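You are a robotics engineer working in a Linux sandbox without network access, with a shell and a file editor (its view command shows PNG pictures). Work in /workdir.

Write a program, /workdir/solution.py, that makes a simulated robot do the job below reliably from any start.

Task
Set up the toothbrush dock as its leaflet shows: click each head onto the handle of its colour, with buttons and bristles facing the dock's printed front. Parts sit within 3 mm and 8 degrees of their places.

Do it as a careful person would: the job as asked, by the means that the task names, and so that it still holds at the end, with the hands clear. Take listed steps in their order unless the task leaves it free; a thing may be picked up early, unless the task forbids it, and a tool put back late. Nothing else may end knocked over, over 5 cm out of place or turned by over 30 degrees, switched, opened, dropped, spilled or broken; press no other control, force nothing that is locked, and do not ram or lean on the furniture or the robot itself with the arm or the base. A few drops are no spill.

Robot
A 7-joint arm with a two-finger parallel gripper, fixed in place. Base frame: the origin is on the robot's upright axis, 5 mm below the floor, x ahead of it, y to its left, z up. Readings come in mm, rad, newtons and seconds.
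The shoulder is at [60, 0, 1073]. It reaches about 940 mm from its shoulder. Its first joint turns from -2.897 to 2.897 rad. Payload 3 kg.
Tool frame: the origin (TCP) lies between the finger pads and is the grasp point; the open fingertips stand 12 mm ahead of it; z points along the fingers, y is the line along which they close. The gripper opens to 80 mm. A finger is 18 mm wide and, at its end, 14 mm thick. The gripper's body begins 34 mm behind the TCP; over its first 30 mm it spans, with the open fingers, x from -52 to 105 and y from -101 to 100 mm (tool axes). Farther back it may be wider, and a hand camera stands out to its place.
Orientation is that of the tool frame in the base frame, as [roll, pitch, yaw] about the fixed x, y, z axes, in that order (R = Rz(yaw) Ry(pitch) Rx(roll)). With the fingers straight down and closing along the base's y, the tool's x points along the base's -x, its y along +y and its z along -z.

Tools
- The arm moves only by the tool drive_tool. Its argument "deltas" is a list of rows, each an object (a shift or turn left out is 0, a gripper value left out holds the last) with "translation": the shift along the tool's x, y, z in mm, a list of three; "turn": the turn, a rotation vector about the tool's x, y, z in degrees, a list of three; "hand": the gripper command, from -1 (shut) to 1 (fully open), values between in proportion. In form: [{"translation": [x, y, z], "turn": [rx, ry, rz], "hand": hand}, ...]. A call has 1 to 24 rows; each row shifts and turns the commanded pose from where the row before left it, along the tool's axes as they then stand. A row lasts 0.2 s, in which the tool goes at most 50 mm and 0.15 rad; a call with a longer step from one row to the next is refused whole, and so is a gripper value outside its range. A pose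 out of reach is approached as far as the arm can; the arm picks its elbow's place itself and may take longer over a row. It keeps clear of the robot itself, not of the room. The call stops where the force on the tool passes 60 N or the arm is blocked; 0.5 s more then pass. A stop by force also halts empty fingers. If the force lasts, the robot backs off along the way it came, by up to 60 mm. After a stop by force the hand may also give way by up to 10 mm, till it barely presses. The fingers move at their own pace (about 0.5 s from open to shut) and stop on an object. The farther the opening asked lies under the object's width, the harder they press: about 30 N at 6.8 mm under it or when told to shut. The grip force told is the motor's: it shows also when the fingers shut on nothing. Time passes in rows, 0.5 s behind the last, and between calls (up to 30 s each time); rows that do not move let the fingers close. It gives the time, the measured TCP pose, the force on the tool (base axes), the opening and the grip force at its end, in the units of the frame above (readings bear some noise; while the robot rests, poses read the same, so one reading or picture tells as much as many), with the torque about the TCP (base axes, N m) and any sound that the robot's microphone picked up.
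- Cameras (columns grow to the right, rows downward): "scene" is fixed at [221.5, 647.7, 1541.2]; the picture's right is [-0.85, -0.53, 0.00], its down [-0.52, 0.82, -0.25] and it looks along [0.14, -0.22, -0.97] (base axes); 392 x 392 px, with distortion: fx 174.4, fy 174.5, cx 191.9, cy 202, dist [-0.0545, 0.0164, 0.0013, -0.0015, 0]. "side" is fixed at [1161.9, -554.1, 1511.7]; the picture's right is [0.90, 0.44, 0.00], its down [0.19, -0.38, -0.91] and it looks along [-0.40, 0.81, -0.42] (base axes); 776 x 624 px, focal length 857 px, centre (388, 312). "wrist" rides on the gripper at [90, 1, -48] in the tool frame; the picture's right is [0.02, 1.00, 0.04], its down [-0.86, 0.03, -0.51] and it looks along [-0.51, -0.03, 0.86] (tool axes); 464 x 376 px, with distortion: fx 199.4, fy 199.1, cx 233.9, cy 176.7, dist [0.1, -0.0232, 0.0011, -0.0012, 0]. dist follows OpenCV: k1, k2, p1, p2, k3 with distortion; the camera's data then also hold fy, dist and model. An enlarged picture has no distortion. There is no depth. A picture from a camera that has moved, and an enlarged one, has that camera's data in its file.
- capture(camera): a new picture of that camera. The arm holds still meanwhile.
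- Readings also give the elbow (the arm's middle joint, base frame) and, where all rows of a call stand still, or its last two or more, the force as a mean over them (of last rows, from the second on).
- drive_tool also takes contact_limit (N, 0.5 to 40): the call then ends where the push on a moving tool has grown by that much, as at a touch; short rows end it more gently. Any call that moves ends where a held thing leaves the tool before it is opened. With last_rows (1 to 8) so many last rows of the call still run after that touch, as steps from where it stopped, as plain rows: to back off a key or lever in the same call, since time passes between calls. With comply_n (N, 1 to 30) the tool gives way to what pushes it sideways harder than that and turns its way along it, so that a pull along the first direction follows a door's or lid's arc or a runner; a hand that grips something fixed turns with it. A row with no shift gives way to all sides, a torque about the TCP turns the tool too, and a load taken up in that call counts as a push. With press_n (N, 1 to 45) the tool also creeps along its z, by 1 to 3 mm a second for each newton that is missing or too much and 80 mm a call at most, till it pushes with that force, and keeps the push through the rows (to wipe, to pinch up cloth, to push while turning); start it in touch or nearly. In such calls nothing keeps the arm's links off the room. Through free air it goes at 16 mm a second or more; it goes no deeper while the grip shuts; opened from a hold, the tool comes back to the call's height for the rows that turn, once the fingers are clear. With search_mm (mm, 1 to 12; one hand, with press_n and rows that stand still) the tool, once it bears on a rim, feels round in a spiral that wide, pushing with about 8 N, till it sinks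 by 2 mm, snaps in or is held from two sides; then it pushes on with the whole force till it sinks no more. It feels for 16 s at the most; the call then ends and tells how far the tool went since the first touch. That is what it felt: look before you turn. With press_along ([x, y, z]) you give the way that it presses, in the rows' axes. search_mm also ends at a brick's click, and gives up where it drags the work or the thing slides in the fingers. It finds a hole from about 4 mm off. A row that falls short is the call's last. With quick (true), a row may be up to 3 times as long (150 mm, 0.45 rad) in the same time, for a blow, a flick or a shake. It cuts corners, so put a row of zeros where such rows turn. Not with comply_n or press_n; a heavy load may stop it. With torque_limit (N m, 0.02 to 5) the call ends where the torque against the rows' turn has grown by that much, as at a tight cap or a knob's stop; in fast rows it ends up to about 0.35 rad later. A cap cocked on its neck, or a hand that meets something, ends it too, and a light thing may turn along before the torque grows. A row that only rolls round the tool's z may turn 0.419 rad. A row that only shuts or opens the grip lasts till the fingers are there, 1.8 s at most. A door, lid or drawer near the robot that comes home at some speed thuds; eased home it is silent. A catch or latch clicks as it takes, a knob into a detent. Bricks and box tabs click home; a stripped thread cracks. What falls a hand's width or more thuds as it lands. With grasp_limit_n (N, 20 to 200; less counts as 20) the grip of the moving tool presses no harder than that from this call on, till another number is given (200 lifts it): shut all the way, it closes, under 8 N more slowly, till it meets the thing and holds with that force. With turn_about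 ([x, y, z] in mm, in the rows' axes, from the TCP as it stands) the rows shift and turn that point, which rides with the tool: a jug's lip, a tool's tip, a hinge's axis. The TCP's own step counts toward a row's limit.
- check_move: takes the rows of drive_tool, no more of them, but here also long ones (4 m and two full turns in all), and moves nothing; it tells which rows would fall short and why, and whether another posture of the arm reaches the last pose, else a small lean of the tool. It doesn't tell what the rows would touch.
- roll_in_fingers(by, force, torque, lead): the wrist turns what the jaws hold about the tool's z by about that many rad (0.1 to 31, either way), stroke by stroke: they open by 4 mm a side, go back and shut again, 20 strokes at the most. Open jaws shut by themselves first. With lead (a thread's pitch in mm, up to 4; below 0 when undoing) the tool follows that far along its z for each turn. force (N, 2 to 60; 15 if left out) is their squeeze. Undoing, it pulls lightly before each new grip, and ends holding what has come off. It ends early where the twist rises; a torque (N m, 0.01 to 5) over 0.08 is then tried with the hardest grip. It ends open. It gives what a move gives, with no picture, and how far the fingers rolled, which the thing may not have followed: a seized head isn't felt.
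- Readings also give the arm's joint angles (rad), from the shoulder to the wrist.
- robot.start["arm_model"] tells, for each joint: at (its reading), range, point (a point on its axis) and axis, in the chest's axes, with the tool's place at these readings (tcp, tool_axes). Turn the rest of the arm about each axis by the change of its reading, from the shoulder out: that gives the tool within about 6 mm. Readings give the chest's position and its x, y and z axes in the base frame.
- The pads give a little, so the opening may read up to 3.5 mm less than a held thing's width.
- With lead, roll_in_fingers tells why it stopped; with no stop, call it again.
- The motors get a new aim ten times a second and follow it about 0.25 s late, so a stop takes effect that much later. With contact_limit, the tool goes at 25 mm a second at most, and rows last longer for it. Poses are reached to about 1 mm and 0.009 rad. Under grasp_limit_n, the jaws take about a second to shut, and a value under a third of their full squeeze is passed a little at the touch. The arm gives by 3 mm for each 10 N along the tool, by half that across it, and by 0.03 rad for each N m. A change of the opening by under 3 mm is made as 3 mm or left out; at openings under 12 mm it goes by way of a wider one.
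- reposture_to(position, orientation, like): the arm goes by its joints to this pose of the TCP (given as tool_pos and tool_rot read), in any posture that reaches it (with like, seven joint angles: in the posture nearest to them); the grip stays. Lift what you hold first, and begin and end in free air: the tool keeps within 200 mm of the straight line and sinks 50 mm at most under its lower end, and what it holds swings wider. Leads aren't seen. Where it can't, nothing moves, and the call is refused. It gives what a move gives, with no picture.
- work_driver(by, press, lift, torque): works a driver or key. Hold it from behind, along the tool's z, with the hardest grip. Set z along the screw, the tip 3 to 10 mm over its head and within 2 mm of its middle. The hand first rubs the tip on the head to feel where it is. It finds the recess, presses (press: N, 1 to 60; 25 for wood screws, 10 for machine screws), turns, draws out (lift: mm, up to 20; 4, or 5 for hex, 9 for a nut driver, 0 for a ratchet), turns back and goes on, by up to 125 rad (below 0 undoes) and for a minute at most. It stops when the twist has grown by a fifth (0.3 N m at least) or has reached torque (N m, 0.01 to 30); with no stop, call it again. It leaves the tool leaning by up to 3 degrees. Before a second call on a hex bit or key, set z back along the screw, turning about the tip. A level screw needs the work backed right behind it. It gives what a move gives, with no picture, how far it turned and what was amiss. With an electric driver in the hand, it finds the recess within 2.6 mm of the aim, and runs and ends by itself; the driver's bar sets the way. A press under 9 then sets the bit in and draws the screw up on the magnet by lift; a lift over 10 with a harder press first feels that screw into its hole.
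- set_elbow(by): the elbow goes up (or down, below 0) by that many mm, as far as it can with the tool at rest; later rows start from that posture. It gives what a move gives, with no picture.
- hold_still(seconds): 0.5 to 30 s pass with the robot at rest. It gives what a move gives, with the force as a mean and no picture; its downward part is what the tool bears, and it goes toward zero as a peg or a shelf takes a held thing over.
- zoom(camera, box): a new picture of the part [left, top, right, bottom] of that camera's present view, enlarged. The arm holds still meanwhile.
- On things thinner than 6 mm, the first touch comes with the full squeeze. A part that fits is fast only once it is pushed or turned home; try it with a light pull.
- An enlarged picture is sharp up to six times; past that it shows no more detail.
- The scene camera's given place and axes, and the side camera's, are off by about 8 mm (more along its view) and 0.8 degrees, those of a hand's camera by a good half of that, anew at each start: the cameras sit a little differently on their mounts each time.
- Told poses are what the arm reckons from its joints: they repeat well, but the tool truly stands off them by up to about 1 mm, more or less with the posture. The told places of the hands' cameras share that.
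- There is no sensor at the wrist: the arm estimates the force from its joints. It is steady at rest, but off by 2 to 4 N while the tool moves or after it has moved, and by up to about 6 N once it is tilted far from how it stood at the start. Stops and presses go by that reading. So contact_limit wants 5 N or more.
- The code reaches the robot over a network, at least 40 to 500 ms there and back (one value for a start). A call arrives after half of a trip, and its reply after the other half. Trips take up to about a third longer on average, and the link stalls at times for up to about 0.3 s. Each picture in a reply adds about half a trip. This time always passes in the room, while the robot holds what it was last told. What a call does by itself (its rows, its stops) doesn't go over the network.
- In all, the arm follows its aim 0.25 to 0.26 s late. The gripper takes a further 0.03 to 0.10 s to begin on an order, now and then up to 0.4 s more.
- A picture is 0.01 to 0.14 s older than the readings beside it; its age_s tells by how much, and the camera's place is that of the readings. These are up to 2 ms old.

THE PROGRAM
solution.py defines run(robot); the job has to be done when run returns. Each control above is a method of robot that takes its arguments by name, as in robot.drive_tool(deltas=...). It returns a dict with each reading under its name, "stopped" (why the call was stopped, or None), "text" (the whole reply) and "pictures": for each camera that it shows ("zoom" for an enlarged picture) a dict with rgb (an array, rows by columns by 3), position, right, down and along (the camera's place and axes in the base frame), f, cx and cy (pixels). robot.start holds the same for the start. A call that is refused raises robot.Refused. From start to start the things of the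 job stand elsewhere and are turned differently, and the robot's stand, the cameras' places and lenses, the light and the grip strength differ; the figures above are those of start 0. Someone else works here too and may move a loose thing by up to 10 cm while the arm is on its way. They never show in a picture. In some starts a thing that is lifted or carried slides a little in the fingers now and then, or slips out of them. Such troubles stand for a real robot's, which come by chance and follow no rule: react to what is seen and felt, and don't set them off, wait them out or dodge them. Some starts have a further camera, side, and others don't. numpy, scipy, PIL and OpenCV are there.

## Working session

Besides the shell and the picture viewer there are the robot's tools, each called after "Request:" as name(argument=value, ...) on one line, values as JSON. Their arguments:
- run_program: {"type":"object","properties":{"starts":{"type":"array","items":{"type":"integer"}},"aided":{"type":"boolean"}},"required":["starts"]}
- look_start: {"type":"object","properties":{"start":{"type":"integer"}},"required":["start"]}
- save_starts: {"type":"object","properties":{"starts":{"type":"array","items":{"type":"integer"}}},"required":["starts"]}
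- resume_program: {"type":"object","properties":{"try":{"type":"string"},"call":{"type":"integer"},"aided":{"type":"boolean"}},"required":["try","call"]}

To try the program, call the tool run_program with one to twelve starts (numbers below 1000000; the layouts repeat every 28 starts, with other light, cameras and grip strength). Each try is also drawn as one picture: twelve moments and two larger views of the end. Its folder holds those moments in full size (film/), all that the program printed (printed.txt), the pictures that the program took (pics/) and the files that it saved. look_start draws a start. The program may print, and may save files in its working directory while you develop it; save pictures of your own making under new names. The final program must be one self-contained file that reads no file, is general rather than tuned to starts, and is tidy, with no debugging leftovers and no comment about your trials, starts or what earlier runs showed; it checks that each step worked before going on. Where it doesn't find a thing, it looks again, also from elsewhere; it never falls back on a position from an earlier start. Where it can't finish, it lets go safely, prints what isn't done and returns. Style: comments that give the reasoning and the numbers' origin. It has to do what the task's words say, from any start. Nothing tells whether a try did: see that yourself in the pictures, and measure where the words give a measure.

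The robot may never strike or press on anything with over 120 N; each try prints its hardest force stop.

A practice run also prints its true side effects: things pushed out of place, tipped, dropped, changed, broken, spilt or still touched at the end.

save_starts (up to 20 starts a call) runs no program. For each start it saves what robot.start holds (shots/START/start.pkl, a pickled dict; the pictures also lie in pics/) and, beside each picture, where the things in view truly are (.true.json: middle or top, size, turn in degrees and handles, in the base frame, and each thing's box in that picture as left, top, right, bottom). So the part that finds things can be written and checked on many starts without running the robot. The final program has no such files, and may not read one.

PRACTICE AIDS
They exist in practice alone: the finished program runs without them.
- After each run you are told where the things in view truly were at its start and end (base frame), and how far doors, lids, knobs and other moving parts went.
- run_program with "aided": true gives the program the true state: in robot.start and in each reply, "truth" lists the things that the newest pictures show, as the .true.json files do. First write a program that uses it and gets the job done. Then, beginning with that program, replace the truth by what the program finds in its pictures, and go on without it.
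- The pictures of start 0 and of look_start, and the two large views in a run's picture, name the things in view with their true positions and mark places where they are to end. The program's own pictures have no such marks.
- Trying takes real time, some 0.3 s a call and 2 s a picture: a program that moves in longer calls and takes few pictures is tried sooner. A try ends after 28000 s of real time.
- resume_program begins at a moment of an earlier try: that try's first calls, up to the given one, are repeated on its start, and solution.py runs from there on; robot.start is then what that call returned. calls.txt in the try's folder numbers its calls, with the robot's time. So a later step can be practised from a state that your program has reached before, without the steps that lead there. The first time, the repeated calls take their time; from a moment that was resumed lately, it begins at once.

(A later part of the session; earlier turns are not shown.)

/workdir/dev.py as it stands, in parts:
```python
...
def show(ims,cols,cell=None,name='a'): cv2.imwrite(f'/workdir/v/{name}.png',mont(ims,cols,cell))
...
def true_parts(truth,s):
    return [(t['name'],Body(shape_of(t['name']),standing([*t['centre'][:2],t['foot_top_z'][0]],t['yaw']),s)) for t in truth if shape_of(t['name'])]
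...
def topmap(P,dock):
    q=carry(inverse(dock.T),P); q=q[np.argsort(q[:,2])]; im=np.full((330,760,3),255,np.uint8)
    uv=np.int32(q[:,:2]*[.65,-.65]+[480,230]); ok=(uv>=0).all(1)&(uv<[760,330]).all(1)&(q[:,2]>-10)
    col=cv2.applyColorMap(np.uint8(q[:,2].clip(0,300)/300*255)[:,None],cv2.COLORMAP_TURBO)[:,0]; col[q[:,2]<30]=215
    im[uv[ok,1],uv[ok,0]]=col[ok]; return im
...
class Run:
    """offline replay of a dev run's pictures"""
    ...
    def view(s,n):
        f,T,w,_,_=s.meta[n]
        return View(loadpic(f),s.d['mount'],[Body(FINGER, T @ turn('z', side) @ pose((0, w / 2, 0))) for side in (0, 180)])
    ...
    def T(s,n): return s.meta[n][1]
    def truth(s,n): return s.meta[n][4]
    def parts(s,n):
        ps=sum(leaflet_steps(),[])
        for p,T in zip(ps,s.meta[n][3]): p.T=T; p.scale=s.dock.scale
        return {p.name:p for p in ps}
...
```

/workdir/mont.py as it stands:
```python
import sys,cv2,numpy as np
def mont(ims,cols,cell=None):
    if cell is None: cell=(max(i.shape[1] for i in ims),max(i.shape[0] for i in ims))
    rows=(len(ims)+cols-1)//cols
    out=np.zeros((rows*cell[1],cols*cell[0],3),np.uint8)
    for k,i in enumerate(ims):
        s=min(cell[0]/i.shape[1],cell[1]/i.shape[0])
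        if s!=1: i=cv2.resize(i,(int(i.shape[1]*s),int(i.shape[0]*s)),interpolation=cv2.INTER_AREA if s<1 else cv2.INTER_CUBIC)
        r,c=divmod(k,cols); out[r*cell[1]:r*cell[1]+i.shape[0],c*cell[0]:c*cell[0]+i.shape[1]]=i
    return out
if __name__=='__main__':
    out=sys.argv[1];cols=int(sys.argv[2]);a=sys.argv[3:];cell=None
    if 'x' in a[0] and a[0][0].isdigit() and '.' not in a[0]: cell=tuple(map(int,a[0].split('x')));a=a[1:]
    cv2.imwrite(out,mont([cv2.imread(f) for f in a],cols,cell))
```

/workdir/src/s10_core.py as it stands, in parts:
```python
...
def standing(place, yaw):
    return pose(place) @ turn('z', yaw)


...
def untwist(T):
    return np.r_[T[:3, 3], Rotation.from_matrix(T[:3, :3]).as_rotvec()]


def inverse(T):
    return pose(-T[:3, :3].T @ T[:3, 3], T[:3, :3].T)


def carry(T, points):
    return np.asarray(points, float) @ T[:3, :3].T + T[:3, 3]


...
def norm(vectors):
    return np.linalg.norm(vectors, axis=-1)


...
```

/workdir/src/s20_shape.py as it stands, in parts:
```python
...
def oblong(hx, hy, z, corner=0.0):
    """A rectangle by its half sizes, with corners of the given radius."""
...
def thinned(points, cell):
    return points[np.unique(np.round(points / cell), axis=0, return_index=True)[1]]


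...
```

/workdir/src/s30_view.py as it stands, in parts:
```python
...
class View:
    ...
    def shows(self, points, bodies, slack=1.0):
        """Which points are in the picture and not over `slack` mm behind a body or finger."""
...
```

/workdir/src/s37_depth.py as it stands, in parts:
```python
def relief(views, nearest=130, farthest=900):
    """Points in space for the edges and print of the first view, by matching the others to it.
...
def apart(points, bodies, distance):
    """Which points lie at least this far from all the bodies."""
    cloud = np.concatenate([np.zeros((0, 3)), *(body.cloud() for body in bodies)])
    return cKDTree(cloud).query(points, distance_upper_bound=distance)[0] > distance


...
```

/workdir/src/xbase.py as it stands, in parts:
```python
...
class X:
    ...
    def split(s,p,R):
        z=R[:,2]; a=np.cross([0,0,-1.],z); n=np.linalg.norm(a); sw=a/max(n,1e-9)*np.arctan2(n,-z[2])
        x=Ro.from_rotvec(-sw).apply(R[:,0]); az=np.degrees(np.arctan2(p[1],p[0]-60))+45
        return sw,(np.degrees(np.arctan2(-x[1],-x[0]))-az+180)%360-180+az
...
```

View /workdir/v/a.png

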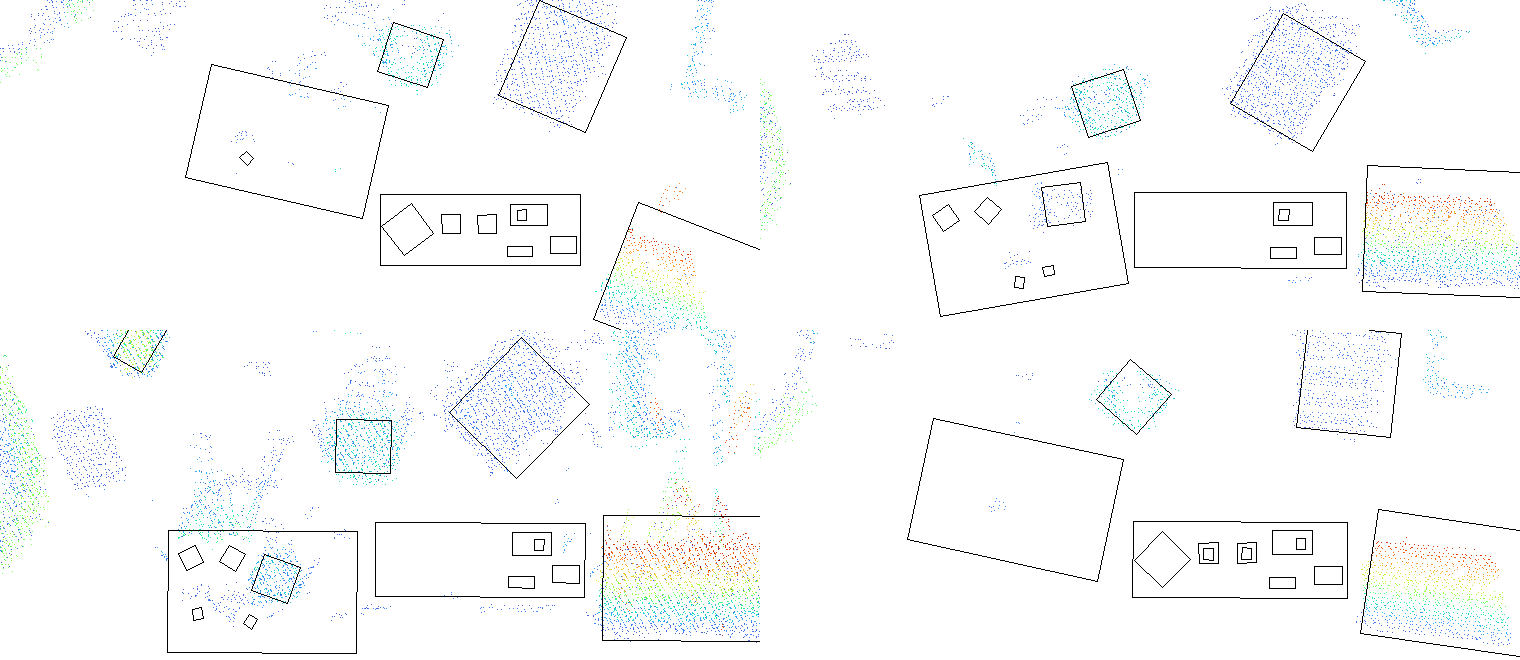

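```bash
cd /workdir && cat > /tmp/q3.py <<'E'
exec(open('/workdir/dev.py').read())
ims=[]
def sets(r,most):
    out=[]; k=0; ns=r.ns
    while k+5<=len(ns) and len(out)<most:
        g=ns[k:k+5]; d=[untwist(inverse(r.T(g[0]))@r.T(n)) for n in g]
        if all(norm(x[3:])<.03 for x in d) and abs(d[1][0]-50)<4 and abs(d[4][1]+60)<4: out.append(g); k+=5
        else: k+=1
    return out
for rn in ('016_start29','015_start9','016_start30'):
    r=Run(rn); L={}
    for n in r.ns[:300]:
        for t in r.truth(n) or []:
            if 'centre' in t and 'size' in t: L[t['name']]=t
    n0=[int(l.split()[0]) for l in open(r.dir+'/log.txt') if ' plan ' in l][0]; n0=[n for n in r.ns if n>n0][0]
    f='/tmp/rel_'+rn+'.pkl'; S=sets(r,9)
    if not os.path.exists(f): pickle.dump([relief([r.view(n) for n in g])[0] for g in S],open(f,'wb'))
    C=pickle.load(open(f,'rb')); A=[[],[]]
    for g,P in zip(S,C):
        B=[r.dock]+[p for p in r.parts(max(g[0],n0)).values() if p.T is not None]+[b for nm,b in true_parts(r.truth(g[0]),r.dock.scale) if 'cup' in nm]
        P=thinned(P[P[:,2]>r.dock.T[2,3]+32],5); P=P[apart(P,B,22)]
        A[0].append(P[cKDTree(P).query_ball_point(P,22,return_length=True)>=18])
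        P=P[np.all([r.view(n).shows(P,B)==r.view(n).shows(P,[]) for n in g],0)]
        A[1].append(P[cKDTree(P).query_ball_point(P,22,return_length=True)>=14])
    for a in A:
        im=topmap(np.concatenate(a),r.dock)
        for t in L.values():
            if t['foot_top_z'][1]-r.dock.T[2,3]>28 or 'tray' in t['name']:
                c=carry(inverse(r.dock.T)@standing(t['centre'],t['yaw']),oblong(t['size'][0]/2,t['size'][1]/2,0)); cv2.polylines(im,[np.int32(c[:,:2]*[.65,-.65]+[480,230])],True,(0,0,0),1)
        ims.append(cv2.erode(im,np.ones((2,2))))
show(ims,2,(608,264))
E
python3 /tmp/q3.py
```

```text
(no output)
```

View /workdir/v/a.png

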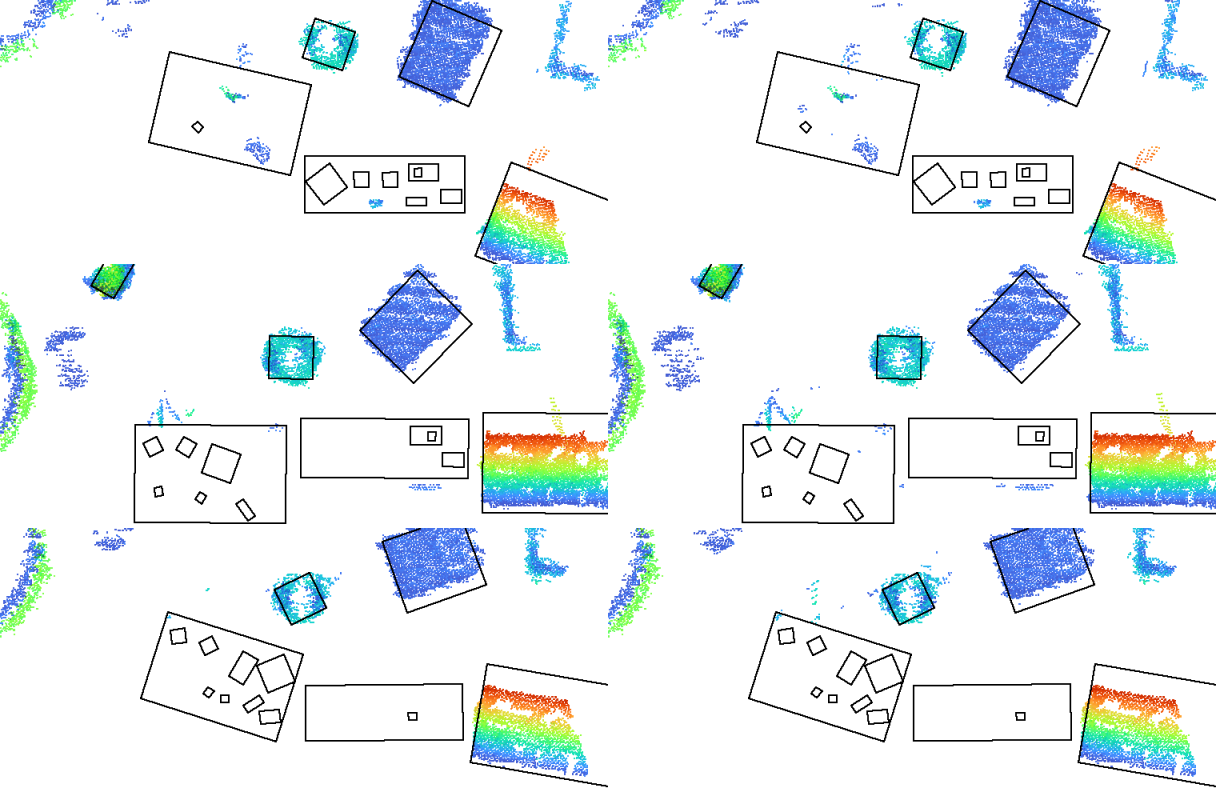

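```bash
cd /workdir && wc -l src/*.py && cat src/s60_scene.py
```

```text
    76 src/s10_core.py
   106 src/s20_shape.py
    73 src/s25_models.py
   204 src/s30_view.py
    60 src/s35_find.py
   165 src/s37_depth.py
   180 src/s40_arm.py
    47 src/s45_eye.py
   139 src/s50_plan.py
   129 src/s55_parts.py
   264 src/s60_scene.py
   341 src/s70_job.py
    19 src/x1.py
    31 src/x2.py
    65 src/x3.py
    30 src/x4.py
     9 src/x5.py
    33 src/xbase.py
    46 src/xdebug.py
    38 src/xfault.py
  2055 total
# ----------------------------------------------------------------------------
# The scene: what stands where
# ----------------------------------------------------------------------------

# (side, slant, distance) of views that together show a thing from all round.
ALL_ROUND = [(-60, 35, 280), (20, 35, 280), (100, 35, 280), (180, 25, 280)]


class Scene:
    def __init__(self, arm, parts):
        self.arm, self.eye, self.parts = arm, Eye(arm), parts
        self.dock, self.measured = None, False
        self.points = self.clutter = np.zeros((0, 3))
        self.stands = []    # the tray's pegs and rings
        self.homes = []    # where parts stood on the tray, whose floor is flat between them

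    def bodies(self, *but):
        return [body for body in (self.dock, *self.parts) if body.T is not None and body not in but]

    def room(self, *but):
        return Room(self.arm, self.dock.T[2, 3], self.bodies(self.arm.held, *but) + self.stands, self.clutter)

    def place(self, spot, yaw=0):
        return self.dock.T @ standing(np.multiply(spot, self.dock.scale), yaw)

    def on_dock(self, part):
        return np.all(abs(self.dock.own(part.T[:3, 3])[:2]) < DOCK.high[:2])

    def docked(self):
        return list(filter(self.on_dock, self.bodies(self.dock, self.arm.held)))

    def is_loose(self, part):
        """Whether it can be lifted without taking something else along."""
        return not (part.clicked or any(other.clicked and other.base is part for other in self.parts)
                    or (part.under and self.sits(part.under)))

    def spots(self, part):
        """The part's rests on the dock, then the three places on the tray that have most room."""
        homes, spots = np.array(self.homes), list(self.dock.at(part.rests))
        if len(homes) > 4:
            grid = np.median(homes, 0) + list(itertools.product(range(-150, 151, 10), range(-150, 151, 10), [0]))
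            grid = grid[Delaunay(homes[:, :2]).find_simplex(grid[:, :2]) >= 0]
            for spot in grid[np.argsort(-cKDTree(self.room(part).cloud[:, :2]).query(grid[:, :2])[0])]:
                if len(spots) < len(part.rests) + 3 and all(norm(spot - other) > 45 for other in spots):
                    spots.append(spot)
        return np.array(spots)

    def aloft(self, bearing, tilt=0):
        """A hand pose in front of the counter, as high as its tallest things, with the upper arm upright."""
        return standing(self.arm.shoulder, bearing) @ hand_pose((420 + 2 * tilt, 0, 110), 0, tilt)

    def travel(self, T):
        """Takes the hand to T round all that is known. Tells whether T was within reach."""
        arm, room = self.arm, self.room()
        for again in (False, True):
            if arm.wound_up() and (again or not arm.held):    # a part goes out over the floor only at need
                if arm.drive(room.route(self.aloft(np.clip(arm.bearing(arm.T[:3, 3]), -60, 60)))):
                    arm.unwind()
            arrived = arm.drive(room.route(T))
            if arm.reply['stopped']:
                raise Trouble(f"a move ended early ({arm.reply['stopped']})")
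            if arrived or not arm.wound_up():
                break
        return arrived

    def face(self, place, side, slant, distance, steps=()):
        """Turns the camera on a place, from `side` degrees off the dock's front, if it can."""
        T = self.eye.stance(place, heading(self.dock.T[:3, 1]) + side, slant, distance, self.room(), steps)
        return T is not None and (self.travel(T) or norm((self.arm.T - T)[:3, 3]) < 30)

    def circle(self, place, radius, stances):
        return [self.eye.round_about(place, radius) for stance in stances if self.face(place, *stance)]

    def sidesteps(self, place):
        """Views for a relief, from high over the counter's front."""
        steps = [(0, 0, 0), (50, 0, 20), (0, 45, 0), (-40, 0, -15), (0, -60, 0)]
        if not any(self.face(place, side, 35, 380, steps) for side in (0, -30, 30)):
            return []
        middle = self.arm.aim
        views = [self.eye.round_about(place, 300) for step in steps if self.arm.move(middle @ pose(step))]
        return views if len(views) > 3 else []

    def add_clutter(self, *clouds):
        """Keeps the points that stand high and belong to no known body, each as a column."""
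        floor = self.dock.T[2, 3] + 32    # the hand's body seldom comes lower
        points = np.concatenate([self.points, *clouds])
        points = thinned(points[points[:, 2] > floor], 5)
        points = self.points = points[apart(points, self.bodies(), 22)]
        points = points[cKDTree(points).query_ball_point(points, 22, return_length=True) >= 18]    # not strays
        columns = (points[:, None] - np.outer(np.arange(0, 400, 8), UP)).reshape(-1, 3)
        self.clutter = thinned(columns[columns[:, 2] > floor], 8)

    def spot_dock(self, scale=1.0):
        """Sweeps the hand camera round, beginning where the fixed camera is aimed."""
        arm, fixed = self.arm, self.arm.robot.start['pictures']['scene']
        first = arm.bearing(np.add(fixed['position'], np.multiply(fixed['along'], 700)))
        go = self.travel if self.dock else arm.move
        for tilt, swing in itertools.product((10, 25), (0, -25, 25, -50, 50, -80, 80)):
            if go(self.aloft(first + swing, tilt)):
                score, dock = find_dock(self.eye.view(), scale)
                if score > SEEN:
                    return dock
        raise Trouble('the dock was not found')

    def measure(self):
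        """Finds the dock and what stands round it, and calibrates the camera on the way."""
        self.dock = self.spot_dock()
        sets = [views for views in (self.sidesteps(self.dock.at((x, 0, 110))) for x in (-130, 130)) if views]
        far = [view for views in sets for view in views[::2]]
        self.eye.mount, self.dock = calibrate(far, self.dock)
        self.map(sets)
        near = self.circle(self.dock.at((-15, 0, 30)), 160,
                           [(0, 50, 280), (-70, 30, 230), (0, 20, 200), (80, 30, 230), (170, 30, 230)])
        self.eye.mount, self.dock = calibrate(far[::2] + near, self.dock)
        note('cal', deg(self.eye.mount), self.dock.T[:3, 3], self.dock.scale, len(near))  #D
        self.map(sets)
        for part in self.parts:
            part.scale = self.dock.scale
        self.measured = True

    def map(self, sets):
        for view in itertools.chain(*sets):
            view.T = view.told @ self.eye.mount
        self.points = np.zeros((0, 3))
        self.add_clutter(*(relief(views)[0] for views in sets))

    def follow_dock(self):
        """Measures the dock anew, and looks round for it if it is gone from its place."""
        for _ in range(2):
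            views = self.circle(self.dock.at((0, 0, 50)), 190, [(-35, 30, 280), (30, 30, 280)])
            others = self.bodies(self.dock)
            found = fit(self.dock, views, others, (9, 9, 0, 0, 0, 0.05, 0), (9, 5, 3, 1.5, 0.8))
            note('dock anew', agreement(found, views, others), found.T[:3, 3])  #D
            if agreement(found, views, others) > SEEN:
                self.move_dock(found)
                return self.review(views, self.docked())
            found = self.spot_dock(self.dock.scale)
            found.T[2, 3] = self.dock.T[2, 3]
            self.move_dock(found)
        raise Trouble('the dock could not be measured')

    def move_dock(self, dock):
        """Takes over a new pose of the dock; what stands on it goes along."""
        for part in self.docked():
            part.T = dock.T @ inverse(self.dock.T) @ part.T
        self.dock = dock

    def lose(self, part):
        part.last, part.T, part.checked = part.middle(), None, False

    def review(self, views, parts):
        """Notes which of these parts are gone: the views should show them, and do not."""
        for part in parts:
            if not (part.under and self.sits(part.under)):
                met, total = tally(part, views, self.bodies(part), 3.5)
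                note(' review', part.name, met / (total + 1e-6), total) if met < 0.7 * total else 0  #D
                if met < 0.4 * (total - 70):    # a sliver may be hidden by something unknown
                    self.lose(part)

    def missing(self):
        """Tall before short, so that a handle is not taken for the head of its colour."""
        return sorted((part for part in self.parts if part.T is None),
                      key=lambda part: (not part.paint, -part.shape.high[2]))

    def seek(self):
        """Looks for what is missing: where it was last, round what turns up, then along the counter."""
        places = [part.last for part in self.missing() if part.last is not None]
        places += list(self.dock.at([(x, y, 0) for y in (30, 250, -110) for x in (-390, -620, -150, 150, 400)]))
        while places and self.missing():
            found = self.look_round(np.r_[places.pop(0)[:2], self.dock.T[2, 3] + 70])
            if found:
                places.insert(0, np.mean([part.middle() for part in found], 0))

    def look_round(self, place):
        """Gives the missing parts that it finds round this place."""
        missing, views = self.missing(), self.sidesteps(place)
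        if not views:
            return []
        points, colours = relief(views)
        self.add_clutter(points)
        near = norm(points[:, :2] - place[:2]) < 270    # farther out, few of the views show a thing
        cloud = points[near], colours[near]
        found = self.identify(missing, cloud, views[::2])
        if found:
            middle, radius = cv2.minEnclosingCircle(np.float32([part.middle()[:2] for part in found]))
            close = self.circle(np.r_[middle, self.dock.T[2, 3] + 55], radius + 75, ALL_ROUND)
            found = self.identify(missing, cloud, views[:1] + close)
            fresh = [part for part in found if part.last is None and not self.on_dock(part)]
            self.stands += [Body(part.stand, part.T, part.scale) for part in fresh if part.stand]
            self.homes += [part.T[:3, 3] for part in fresh]
        for part in self.missing():
            if part.last is not None or len(self.missing()) < 3:    # else this is just the wrong place
                self.identify_fallen(part, cloud, views[::2])
        self.add_clutter()
        return [part for part in missing if part.T is not None]

    def identify(self, parts, cloud, views):
        for part in parts:
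            score, found = find_standing(part, cloud, views, self.bodies(part), self.dock)
            part.T = found.T if score > SEEN + 0.05 else None
            note('found', part.name, len(views), score, found and err(found))  #D
        return [part for part in parts if part.T is not None]

    def identify_fallen(self, part, cloud, views):
        """A first match from afar only tells where to take a closer look."""
        score, found = find_fallen(part, cloud, views, self.bodies(), self.dock)
        note('fallen?', part.name, score, found and err(found))  #D
        if score > SEEN - 0.15:
            size = part.shape.high[2]
            views = self.circle(found.middle(), size / 2 + 45, ALL_ROUND) + views[:1]
            near = norm(cloud[0] - found.middle()) < size
            score, found = find_fallen(part, [column[near] for column in cloud], views, self.bodies(), self.dock)
            note('fallen!', part.name, len(views), score, found and err(found))  #D
            if score > SEEN + 0.1:
                part.T = found.T if lean(found.T) > 4 else standing(found.T[:3, 3], heading(found.T[:3, 0]))
                self.ground(part)

    def ground(self, part):
        """Raises a part that was measured to lie a little inside the dock or the counter."""
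        points = self.dock.own(part.cloud())
        level = PLATE * np.all(abs(points[:, :2]) < DOCK.high[:2] - 4, 1)
        part.T = shifted(part.T, UP * np.clip(np.max(level - points[:, 2]) * part.scale, 0, 3))

    def off_seat(self, part):
        """By how many mm and degrees a part is off its place on the dock."""
        T = inverse(self.place(part.seat)) @ part.T
        middle = (0, 0, part.shape.high[2] / 2)
        turned = abs(wrap(heading(T[:3, 0]), part.period)) if part.period >= 180 else 0
        return norm(carry(T, middle) - middle), max(turned, lean(T))

    def sits(self, part):
        """The task allows 3 mm and 8 degrees. A part has to keep well within that at first, which
        leaves room for the measuring error; after that it is left alone up to the limit."""
        return part.T is not None and np.all(np.less(self.off_seat(part), (3, 7) if part.checked else (2.2, 5)))

    def inspect(self, parts):
        """Measures these parts afresh from the dock's front. Tells whether all of them sit well."""
        corners = np.concatenate([part.corners() for part in parts])
        corners = np.r_[corners, self.dock.at([(-65, -45, PLATE), (100, 40, PLATE)])]
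        middle = (corners.min(0) + corners.max(0)) / 2
        views = list(itertools.islice((self.eye.view(corners) for side in (-40, 10, 45, -15)
                                       if self.face(middle, side, 45, 260)), 2))
        dock = fit(self.dock, views, self.bodies(self.dock), (2, 2, 2, 0, 0, 0.005, 0), (3, 1.5, 0.8))
        if agreement(dock, views, self.bodies(self.dock)) < SEEN - 0.1:
            raise Trouble('the dock is not seen at its place')
        for view in views:    # the dock cannot have risen, so that much is the camera's error
            view.T = shifted(view.T, UP * (self.dock.T - dock.T)[2, 3])
        dock.T[2, 3] = self.dock.T[2, 3]
        self.move_dock(dock)
        for part in parts:
            others = self.bodies(part)
            found = fit(part, views, others, (2, 2, 4, 0.03, 0.03, 0.1, 0), (5, 3, 1.5, 0.8))
            score = likeness(found, views, others)
            if part.period == 360:
                other_score, other = best_fit(spun(found), views, others, (1, 1, 1, 0.01, 0.01, 0.2, 0), 3)
                score, found = (other_score, other) if other_score > score + 0.05 else (score, found)
            note('inspect', part.name, len(views), score, *self.off_seat(found), err(found))  #D
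            part.T = found.T
            if score < SEEN - 0.1:
                self.lose(part)
            part.checked = self.sits(part)
        return all(part.checked for part in parts)
```

```bash
cd /workdir && cat src/s70_job.py
```

```text
# ----------------------------------------------------------------------------
# The job
# ----------------------------------------------------------------------------

class Job:
    def __init__(self, robot):
        self.steps = leaflet_steps()
        self.parts = sum(self.steps, [])
        self.arm = Arm(robot)
        self.scene = Scene(self.arm, self.parts)
        self.eye = self.scene.eye
        self.expected = None    # the hand's pose in the held part's frame, as far as it is known without looking
        self.slides = [0]       # by how many mm the part may have slid from there
        self.misses = []    # hand poses at which taking a part failed

    def do(self):
        """Works until all is seen in place. A job without mishap takes about 20 moves and checks."""
        troubles, unsure = [], True
        for _ in range(80):
            try:
                if unsure:
                    self.take_stock()
                unsure = False
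                if self.work():
                    return
            except Trouble as trouble:
                note('TROUBLE', trouble)  #D
                troubles, unsure = [*troubles, str(trouble)], True
                self.back_off()
                if troubles.count(str(trouble)) > 3 or len(troubles) > 12:
                    raise
        raise Trouble('the parts do not stay in their places')

    def take_stock(self):
        if self.scene.measured:
            self.scene.follow_dock()
        else:
            self.scene.measure()
        if not self.arm.held:
            self.scene.seek()

    def work(self):
        """Makes the next move or check. Tells whether the job is done."""
        if self.arm.held:
            self.put(self.plan([self.arm.held])[2])
            return False
        fallen = [part for part in self.scene.bodies() if lean(part.T) > 25]
        for step in [fallen, *self.steps]:
            todo = [part for part in step if not self.scene.sits(part)]
            if todo:
                part, grip, place = self.plan(todo)
                self.take(part, grip)
                self.put(place)
                return False
            if not all(part.checked for part in step):
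                self.scene.inspect(step)
                return False
        # The spare heads are under the cover, and the last step has just been checked.
        return all(self.scene.inspect(step) for step in self.steps[1:-1])

    def back_off(self):
        arm = self.arm
        if arm.held and arm.width < 2:
            self.scene.lose(arm.held)
            arm.forget_part()
        if self.scene.dock:
            arm.drive(straight(arm.aim, self.scene.room().drawn_in(shifted(arm.aim, UP * 2 * HOVER)), 10))

    def plan(self, parts):
        """(part, grip, place) for the first of these parts that has a free move."""
        for part in parts:
            if part.T is None:
                raise Trouble(f'the {part.name} was not found')
            if part.clicked:    # pulling at it would draw its handle out of the dock
                raise Trouble(f'the {part.name} is clicked on, but does not sit true')
            cost, grip, place = self.next_move(part)
            note('plan', part.name, 1, cost, grip and gripinfo(grip), grip and self.scene.dock.own(place[:3, 3]), grip and lean(place))  #D
            if grip:
                return part, grip, place
        return self.make_room(parts[0])

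    def make_room(self, blocked):
        """(part, grip, rest) of a move that takes a neighbour out of the hand's way."""
        scene = self.scene
        loose = [part for part in scene.bodies(blocked, scene.dock) if scene.is_loose(part) and not part.set_aside]
        rooms = {part: Room(self.arm, -np.inf, [part], np.zeros((0, 3))) for part in loose}
        ways = []
        for cost, grip in [] if self.arm.held else scene.room(blocked, *loose).options(blocked.all_grips(), [blocked.T]):
            parts = [part for part in loose if rooms[part].risk(blocked.T @ grip.approach, grip.opening) == np.inf]
            ways.append((cost + 5 * len(parts) + 10 * (not grip.rights), parts))
        for part in dict.fromkeys(part for _, parts in sorted(ways, key=lambda way: way[0]) for part in parts):
            taking = self.takes(part)
            for spot in scene.spots(part)[::-1]:    # the rests on the dock may be needed yet
                if norm((spot - blocked.middle())[:2]) > 130:    # beyond the hand's widest part
                    _, grip, rest = scene.room(part).best_move(taking[:12], self.rests(part, [spot], taking), part.rise)
                    if grip:
                        note('room', part.name, len(taking), gripinfo(grip), scene.dock.own(spot))  #D
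                        part.set_aside = True
                        return part, grip, rest
        raise Trouble(f'there is no free way to move the {blocked.name}')

    def next_move(self, part):
        """(cost, grip, place) of the part's next move, if possible straight to its seat.

        A part that stands turned the wrong way, or lies, may have no grip that will do at both ends.
        It is then stood at a rest, turned as suits, and taken anew. If it lies so that it cannot
        even be stood up, it is first laid down elsewhere."""
        scene, room = self.scene, self.scene.room(part)
        taking = [(0, self.arm.grip)] if self.arm.held else self.takes(part)
        goals = [scene.place(part.seat, yaw) for yaw in range(0, 360, part.period)]
        move = room.best_move([option for option in taking if not option[1].rough], goals, part.rise)
        if taking and move[0] > taking[0][0] + REGRIP + 3:    # else no regrip can be cheaper
            righting = [option for option in taking if option[1].rights]
            giving = room.options(part.grips, goals, part.rise)
            for spots in np.split(scene.spots(part), [len(part.rests)]):    # the dock before the tray
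                move = room.regrip(righting, giving, self.rests(part, spots, righting), move)
                if move[1]:
                    return move
            if lean(part.T) > 80:
                return self.lay_elsewhere(part, taking)
        return move

    def lay_elsewhere(self, part, taking):
        """(cost, grip, place) of a move after which a lying part can be stood up."""
        room, spots = self.scene.room(part), self.scene.spots(part)
        rests = self.rests(part, spots, taking)
        for cost, grip in taking[:20:5]:
            settled = part.moved(part.T @ grip.approach @ inverse(grip.T))
            giving = [(other.cost, dataclasses.replace(other, T=other.approach))
                      for other in sorted(settled.rough_grips([0]), key=lambda other: other.cost)
                      if other.rights and room.best_move([(0, other)], rests[::2])[1]]
            lying = pose(-np.r_[settled.middle()[:2], part.cloud()[:, 2].min()]) @ settled.T
            move = room.regrip([(cost, grip)], giving, self.rests(part, spots, taking, lying))
            if move[1]:
                break
        return move

    def takes(self, part):
        """(cost, grip) of the grips that are free now, best first. One like a failed one costs more."""
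        def doubt(T):
            return sum(4 for miss in self.misses if norm(untwist(inverse(miss) @ T) * [1, 1, 1, 25, 25, 25]) < 10)

        options = self.scene.room(part).options(part.all_grips(), [part.T])
        return sorted(((cost + doubt(part.T @ grip.approach), grip) for cost, grip in options), key=lambda option: option[0])

    def rests(self, part, spots, taking, attitude=np.eye(4)):
        """The free poses of a part at these spots. Its seat is no rest for a rough grip."""
        cloud, rough = self.scene.room(part).cloud, any(grip.rough for _, grip in taking)
        rests = []
        for spot in spots:
            poses = [standing(spot, heading(self.scene.dock.T[:3, 0]) + yaw) @ attitude for yaw in range(0, 360, 15)]
            if not self.is_seat(part, spot):
                things = cKDTree(cloud[cloud[:, 2] > spot[2] + 2, :2])
                rests += [T for T in poses if things.query(part.moved(T).cloud()[:, :2])[0].min() > 3.5]
            elif not rough:
                rests += poses
        return rests

    def is_seat(self, part, spot):
        return norm(self.scene.dock.own(spot) - part.seat) < 1

    def hover(self, T, height):
        if not self.scene.travel(shifted(T, UP * height)):
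            raise Trouble('a place was out of reach')

    def take(self, part, grip):
        arm, scene = self.arm, self.scene
        arm.jaws(grip.opening)
        self.hover(part.T @ grip.approach, HOVER)
        near = [other for other in scene.bodies(part, scene.dock)
                if norm(other.middle() - part.middle()) < 220 and other.last is None]
        scene.review([self.eye.view()], near)
        if any(other.T is None for other in near):
            raise Trouble(f'something near the {part.name} has been moved')
        try:
            self.close_in(part, grip)
        except Trouble:
            self.misses.append(part.T @ grip.approach)
            scene.lose(part)
            arm.jaws(grip.opening)
            raise
        arm.held, arm.grip = part, dataclasses.replace(grip, width=arm.width)
        self.expected = grip.T @ pose((inverse(part.T @ grip.approach) @ arm.T)[:3, 3])
        self.slides = part.slides(self.expected, 0)
        arm.hold(self.expected)
        part.checked = False
        arm.go(shifted(arm.aim, UP * HOVER), step=8, contact_limit=25)

    def close_in(self, part, grip):
        """Looks from above, and again with the fingers beside the part, before they shut."""
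        arm, others, views = self.arm, self.scene.bodies(part), []
        tipping = 0.05 if lean(part.T) > 4 else 0
        for _ in range(2):
            views.append(self.eye.view(part.corners(), 8))
            found = fit(part, views, others, (3, 3, 2, tipping, tipping, 0.1, 0), (5, 3, 1.5, 0.7))
            note(' see', deg(inverse(part.T) @ found.T), agreement(found, views[-1:], others), err(found))  #D
            if agreement(found, views[-1:], others) < SEEN - 0.1:
                raise Trouble(f'the {part.name} is no longer where it was')
            part.T = found.T
            arm.ease(part.T @ grip.approach, 2, contact_limit=12)
        arm.jaws(0, grasp_limit_n=part.squeeze)
        note(' shut', arm.width, grip.width, arm.reply['finger_force'])  #D
        if not max(grip.width - 5.5, 2) < arm.width < grip.width + 3:    # the pads give by up to 3.5 mm
            raise Trouble(f'the fingers did not close on the {part.name}')

    def in_hand(self, place):
        """Measures how the held part sits in the fingers. Gives the view, which also shows the place."""
        arm, part, grip = self.arm, self.arm.held, self.arm.grip
        if arm.width < 2:
            raise Trouble(f'the {part.name} slipped out of the fingers')
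        if grip.width - arm.width > 0.35:    # the reading wavers by 0.3 mm
            slides = part.slides(self.expected, grip.width - arm.width)
            self.expected, self.slides, grip.width = shifted(self.expected, UP * slides[0]), slides - slides[0], arm.width
        arm.hold(self.expected)
        view = self.eye.view([*part.corners(), place[:3, 3]], 8)
        found = find_held(part, view, self.scene.bodies(part), arm.T, self.slides, bool(part.stand) or grip.rough)
        note(' held', deg(inverse(part.T) @ found.T), agreement(found, [view], self.scene.bodies(part)), err(found), arm.width, arm.reply['finger_force'])  #D
        if agreement(found, [view], self.scene.bodies(part)) > SEEN - 0.15:
            arm.hold(inverse(found.T) @ arm.T)
        return view

    def sighted(self, place):
        """The place as it is seen beside the held part, so that the camera's errors cancel."""
        scene, part = self.scene, self.arm.held
        views = [self.in_hand(place)]
        if not scene.on_dock(part):
            return place
        views.append(self.eye.round_about(place[:3, 3], 130))
        if part.base and self.is_seat(part, place[:3, 3]):
            base, spread = part.base, (1.5, 1.5, 0.4, 0.02, 0.02, 0, 0)
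        else:
            base, spread = scene.dock, (2, 2, 0.4, 0, 0, 0.003, 0)
        found = fit(base, views, scene.bodies(base), spread, (3, 2, 1, 0.6))
        note(' base', deg(inverse(base.T) @ found.T), agreement(found, views, scene.bodies(base)))  #D
        if agreement(found, views, scene.bodies(base)) < SEEN - 0.1:
            if self.arm.grip.rough:    # so slanted, the camera may well look past the dock
                return place
            raise Trouble(f'the place for the {part.name} is not seen where it was')
        if base is part.base:
            return pose(found.at(UP * base.shape.high[2]) - UP * part.depth * part.scale, place[:3, :3])
        return found.T @ inverse(base.T) @ place

    def put(self, place):
        """Carries the held part to a place, lowers it till it bears, and lets go."""
        arm, part, grip = self.arm, self.arm.held, self.arm.grip
        seat = self.is_seat(part, place[:3, 3])
        depth, rise = (part.depth * part.scale, part.rise) if seat else (0, HOVER)
        self.hover(place @ grip.T, rise)
        # If it lands on the rim twice, the aim is varied along the camera's line of sight.
        for aside in (0, 0, 1.3, -1.3):
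            left = self.lower(place, depth, aside * np.cross(arm.T[:3, 1], UP))
            if left < (depth - 4 if part.base else depth / 2) or (not seat and left < 5):
                break
            arm.go(shifted(arm.aim, UP * (rise - depth)), step=10)
        else:
            grip.rough = True
            raise Trouble(f'the {part.name} does not go into its place')
        arm.jaws(grip.opening)
        arm.forget_part()
        part.T = place
        arm.go(shifted(arm.aim, UP * HOVER), step=10, contact_limit=15)
        if seat and (not part.clicked if part.base else part.push > TOUCH and abs(left) > 2):
            self.press(part)
        if lean(place) > 45:    # it may roll when it is let go
            self.scene.lose(part)
            self.scene.seek()

    def lower(self, place, depth, aside):
        """One try at lowering the held part. Gives the mm that it then still lacks."""
        arm, part, grip = self.arm, self.arm.held, self.arm.grip
        self.sighted(place)
        T = place @ grip.T
        if self.scene.room(part).clearance(T, arm.width) < -1 or arm.spare(T) < -5:
            raise Trouble(f'the {part.name} has slid so far that the hand would not be free')
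        if arm.drive(straight(arm.aim, shifted(T, UP * (depth + 6)), 10), contact_limit=12):
            T = shifted(self.sighted(place), aside) @ grip.T
            self.push_home(part, T, depth)
        if arm.width < 2:
            raise Trouble(f'the {part.name} slipped out of the fingers')
        left = (arm.T - T)[2, 3]
        if left > max(0.8 * depth, 3):    # it stands on the rim, which tells how low it truly hangs
            self.expected[2, 3], self.slides = grip.T[2, 3] + min(left - depth, 10), [0]
        return left

    def push_home(self, part, T, depth):
        """Lowers the hand from just over the seat's rim toward T, until the part bears.

        The arm gives like a spring, so each 3 mm of aim past a touch add about 5 N."""
        arm = self.arm
        arm.ease(shifted(T, UP * (depth + 2)))
        unloaded = arm.force[2]
        for height in np.arange(depth - 3, -40, -3.0):
            arm.drive([shifted(T, UP * height)] * 3)
            left, force = (arm.T - T)[2, 3], arm.force[2] - unloaded
            note('   push', height, left, force, (arm.T - T)[:2, 3])  #D
            part.clicked |= bool(part.base and depth) and arm.heard('snap', 'click')
            if left > 0.8 * depth or not depth:    # on a rim or on the flat, more force would only do harm
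                enough = 9
            else:
                home = part.clicked if part.base else left < 2
                enough = part.push / 2 if home else part.push
            if (force > enough and left - height > 2) or left < (-4 if depth else -12) or arm.reply['stopped']:
                break
        arm.go(shifted(T, UP * left), step=4)

    def press(self, part):
        """Presses a part home with the shut fingertips, where the grip alone could not."""
        arm = self.arm
        arm.jaws(0)
        T = pose(part.at(UP * part.shape.high[2]), arm.T[:3, :3]) @ pose(-12 * UP)
        self.push_home(part, T, part.depth * part.scale)
        arm.go(shifted(arm.aim, UP * HOVER), step=10)

    def let_go(self):
        """Stands what is still held on the nearest free flat spot."""
        part, scene = self.arm.held, self.scene
        if part:
            self.arm.grip.rough = True
            taking = [(0, self.arm.grip)]
            rests = self.rests(part, scene.spots(part), taking)
            place = scene.room(part).best_move(taking, rests)[2]
            if place is not None:
                self.put(place)

    def report(self):
        for part in self.parts:
            if not part.checked:
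                print(f'Not done: the {part.name} has not been seen in its place.')
            elif part.base and not part.clicked:
                print(f'Not done: the {part.name} was not heard to click.')


def run(robot):
    job = Job(robot)
    DEBUG['job'] = job  #D
    for action in (job.do, job.let_go):
        try:
            action()
        except (Trouble, robot.Refused) as trouble:
            print(f'Stopped: {trouble}.')
    job.report()
```

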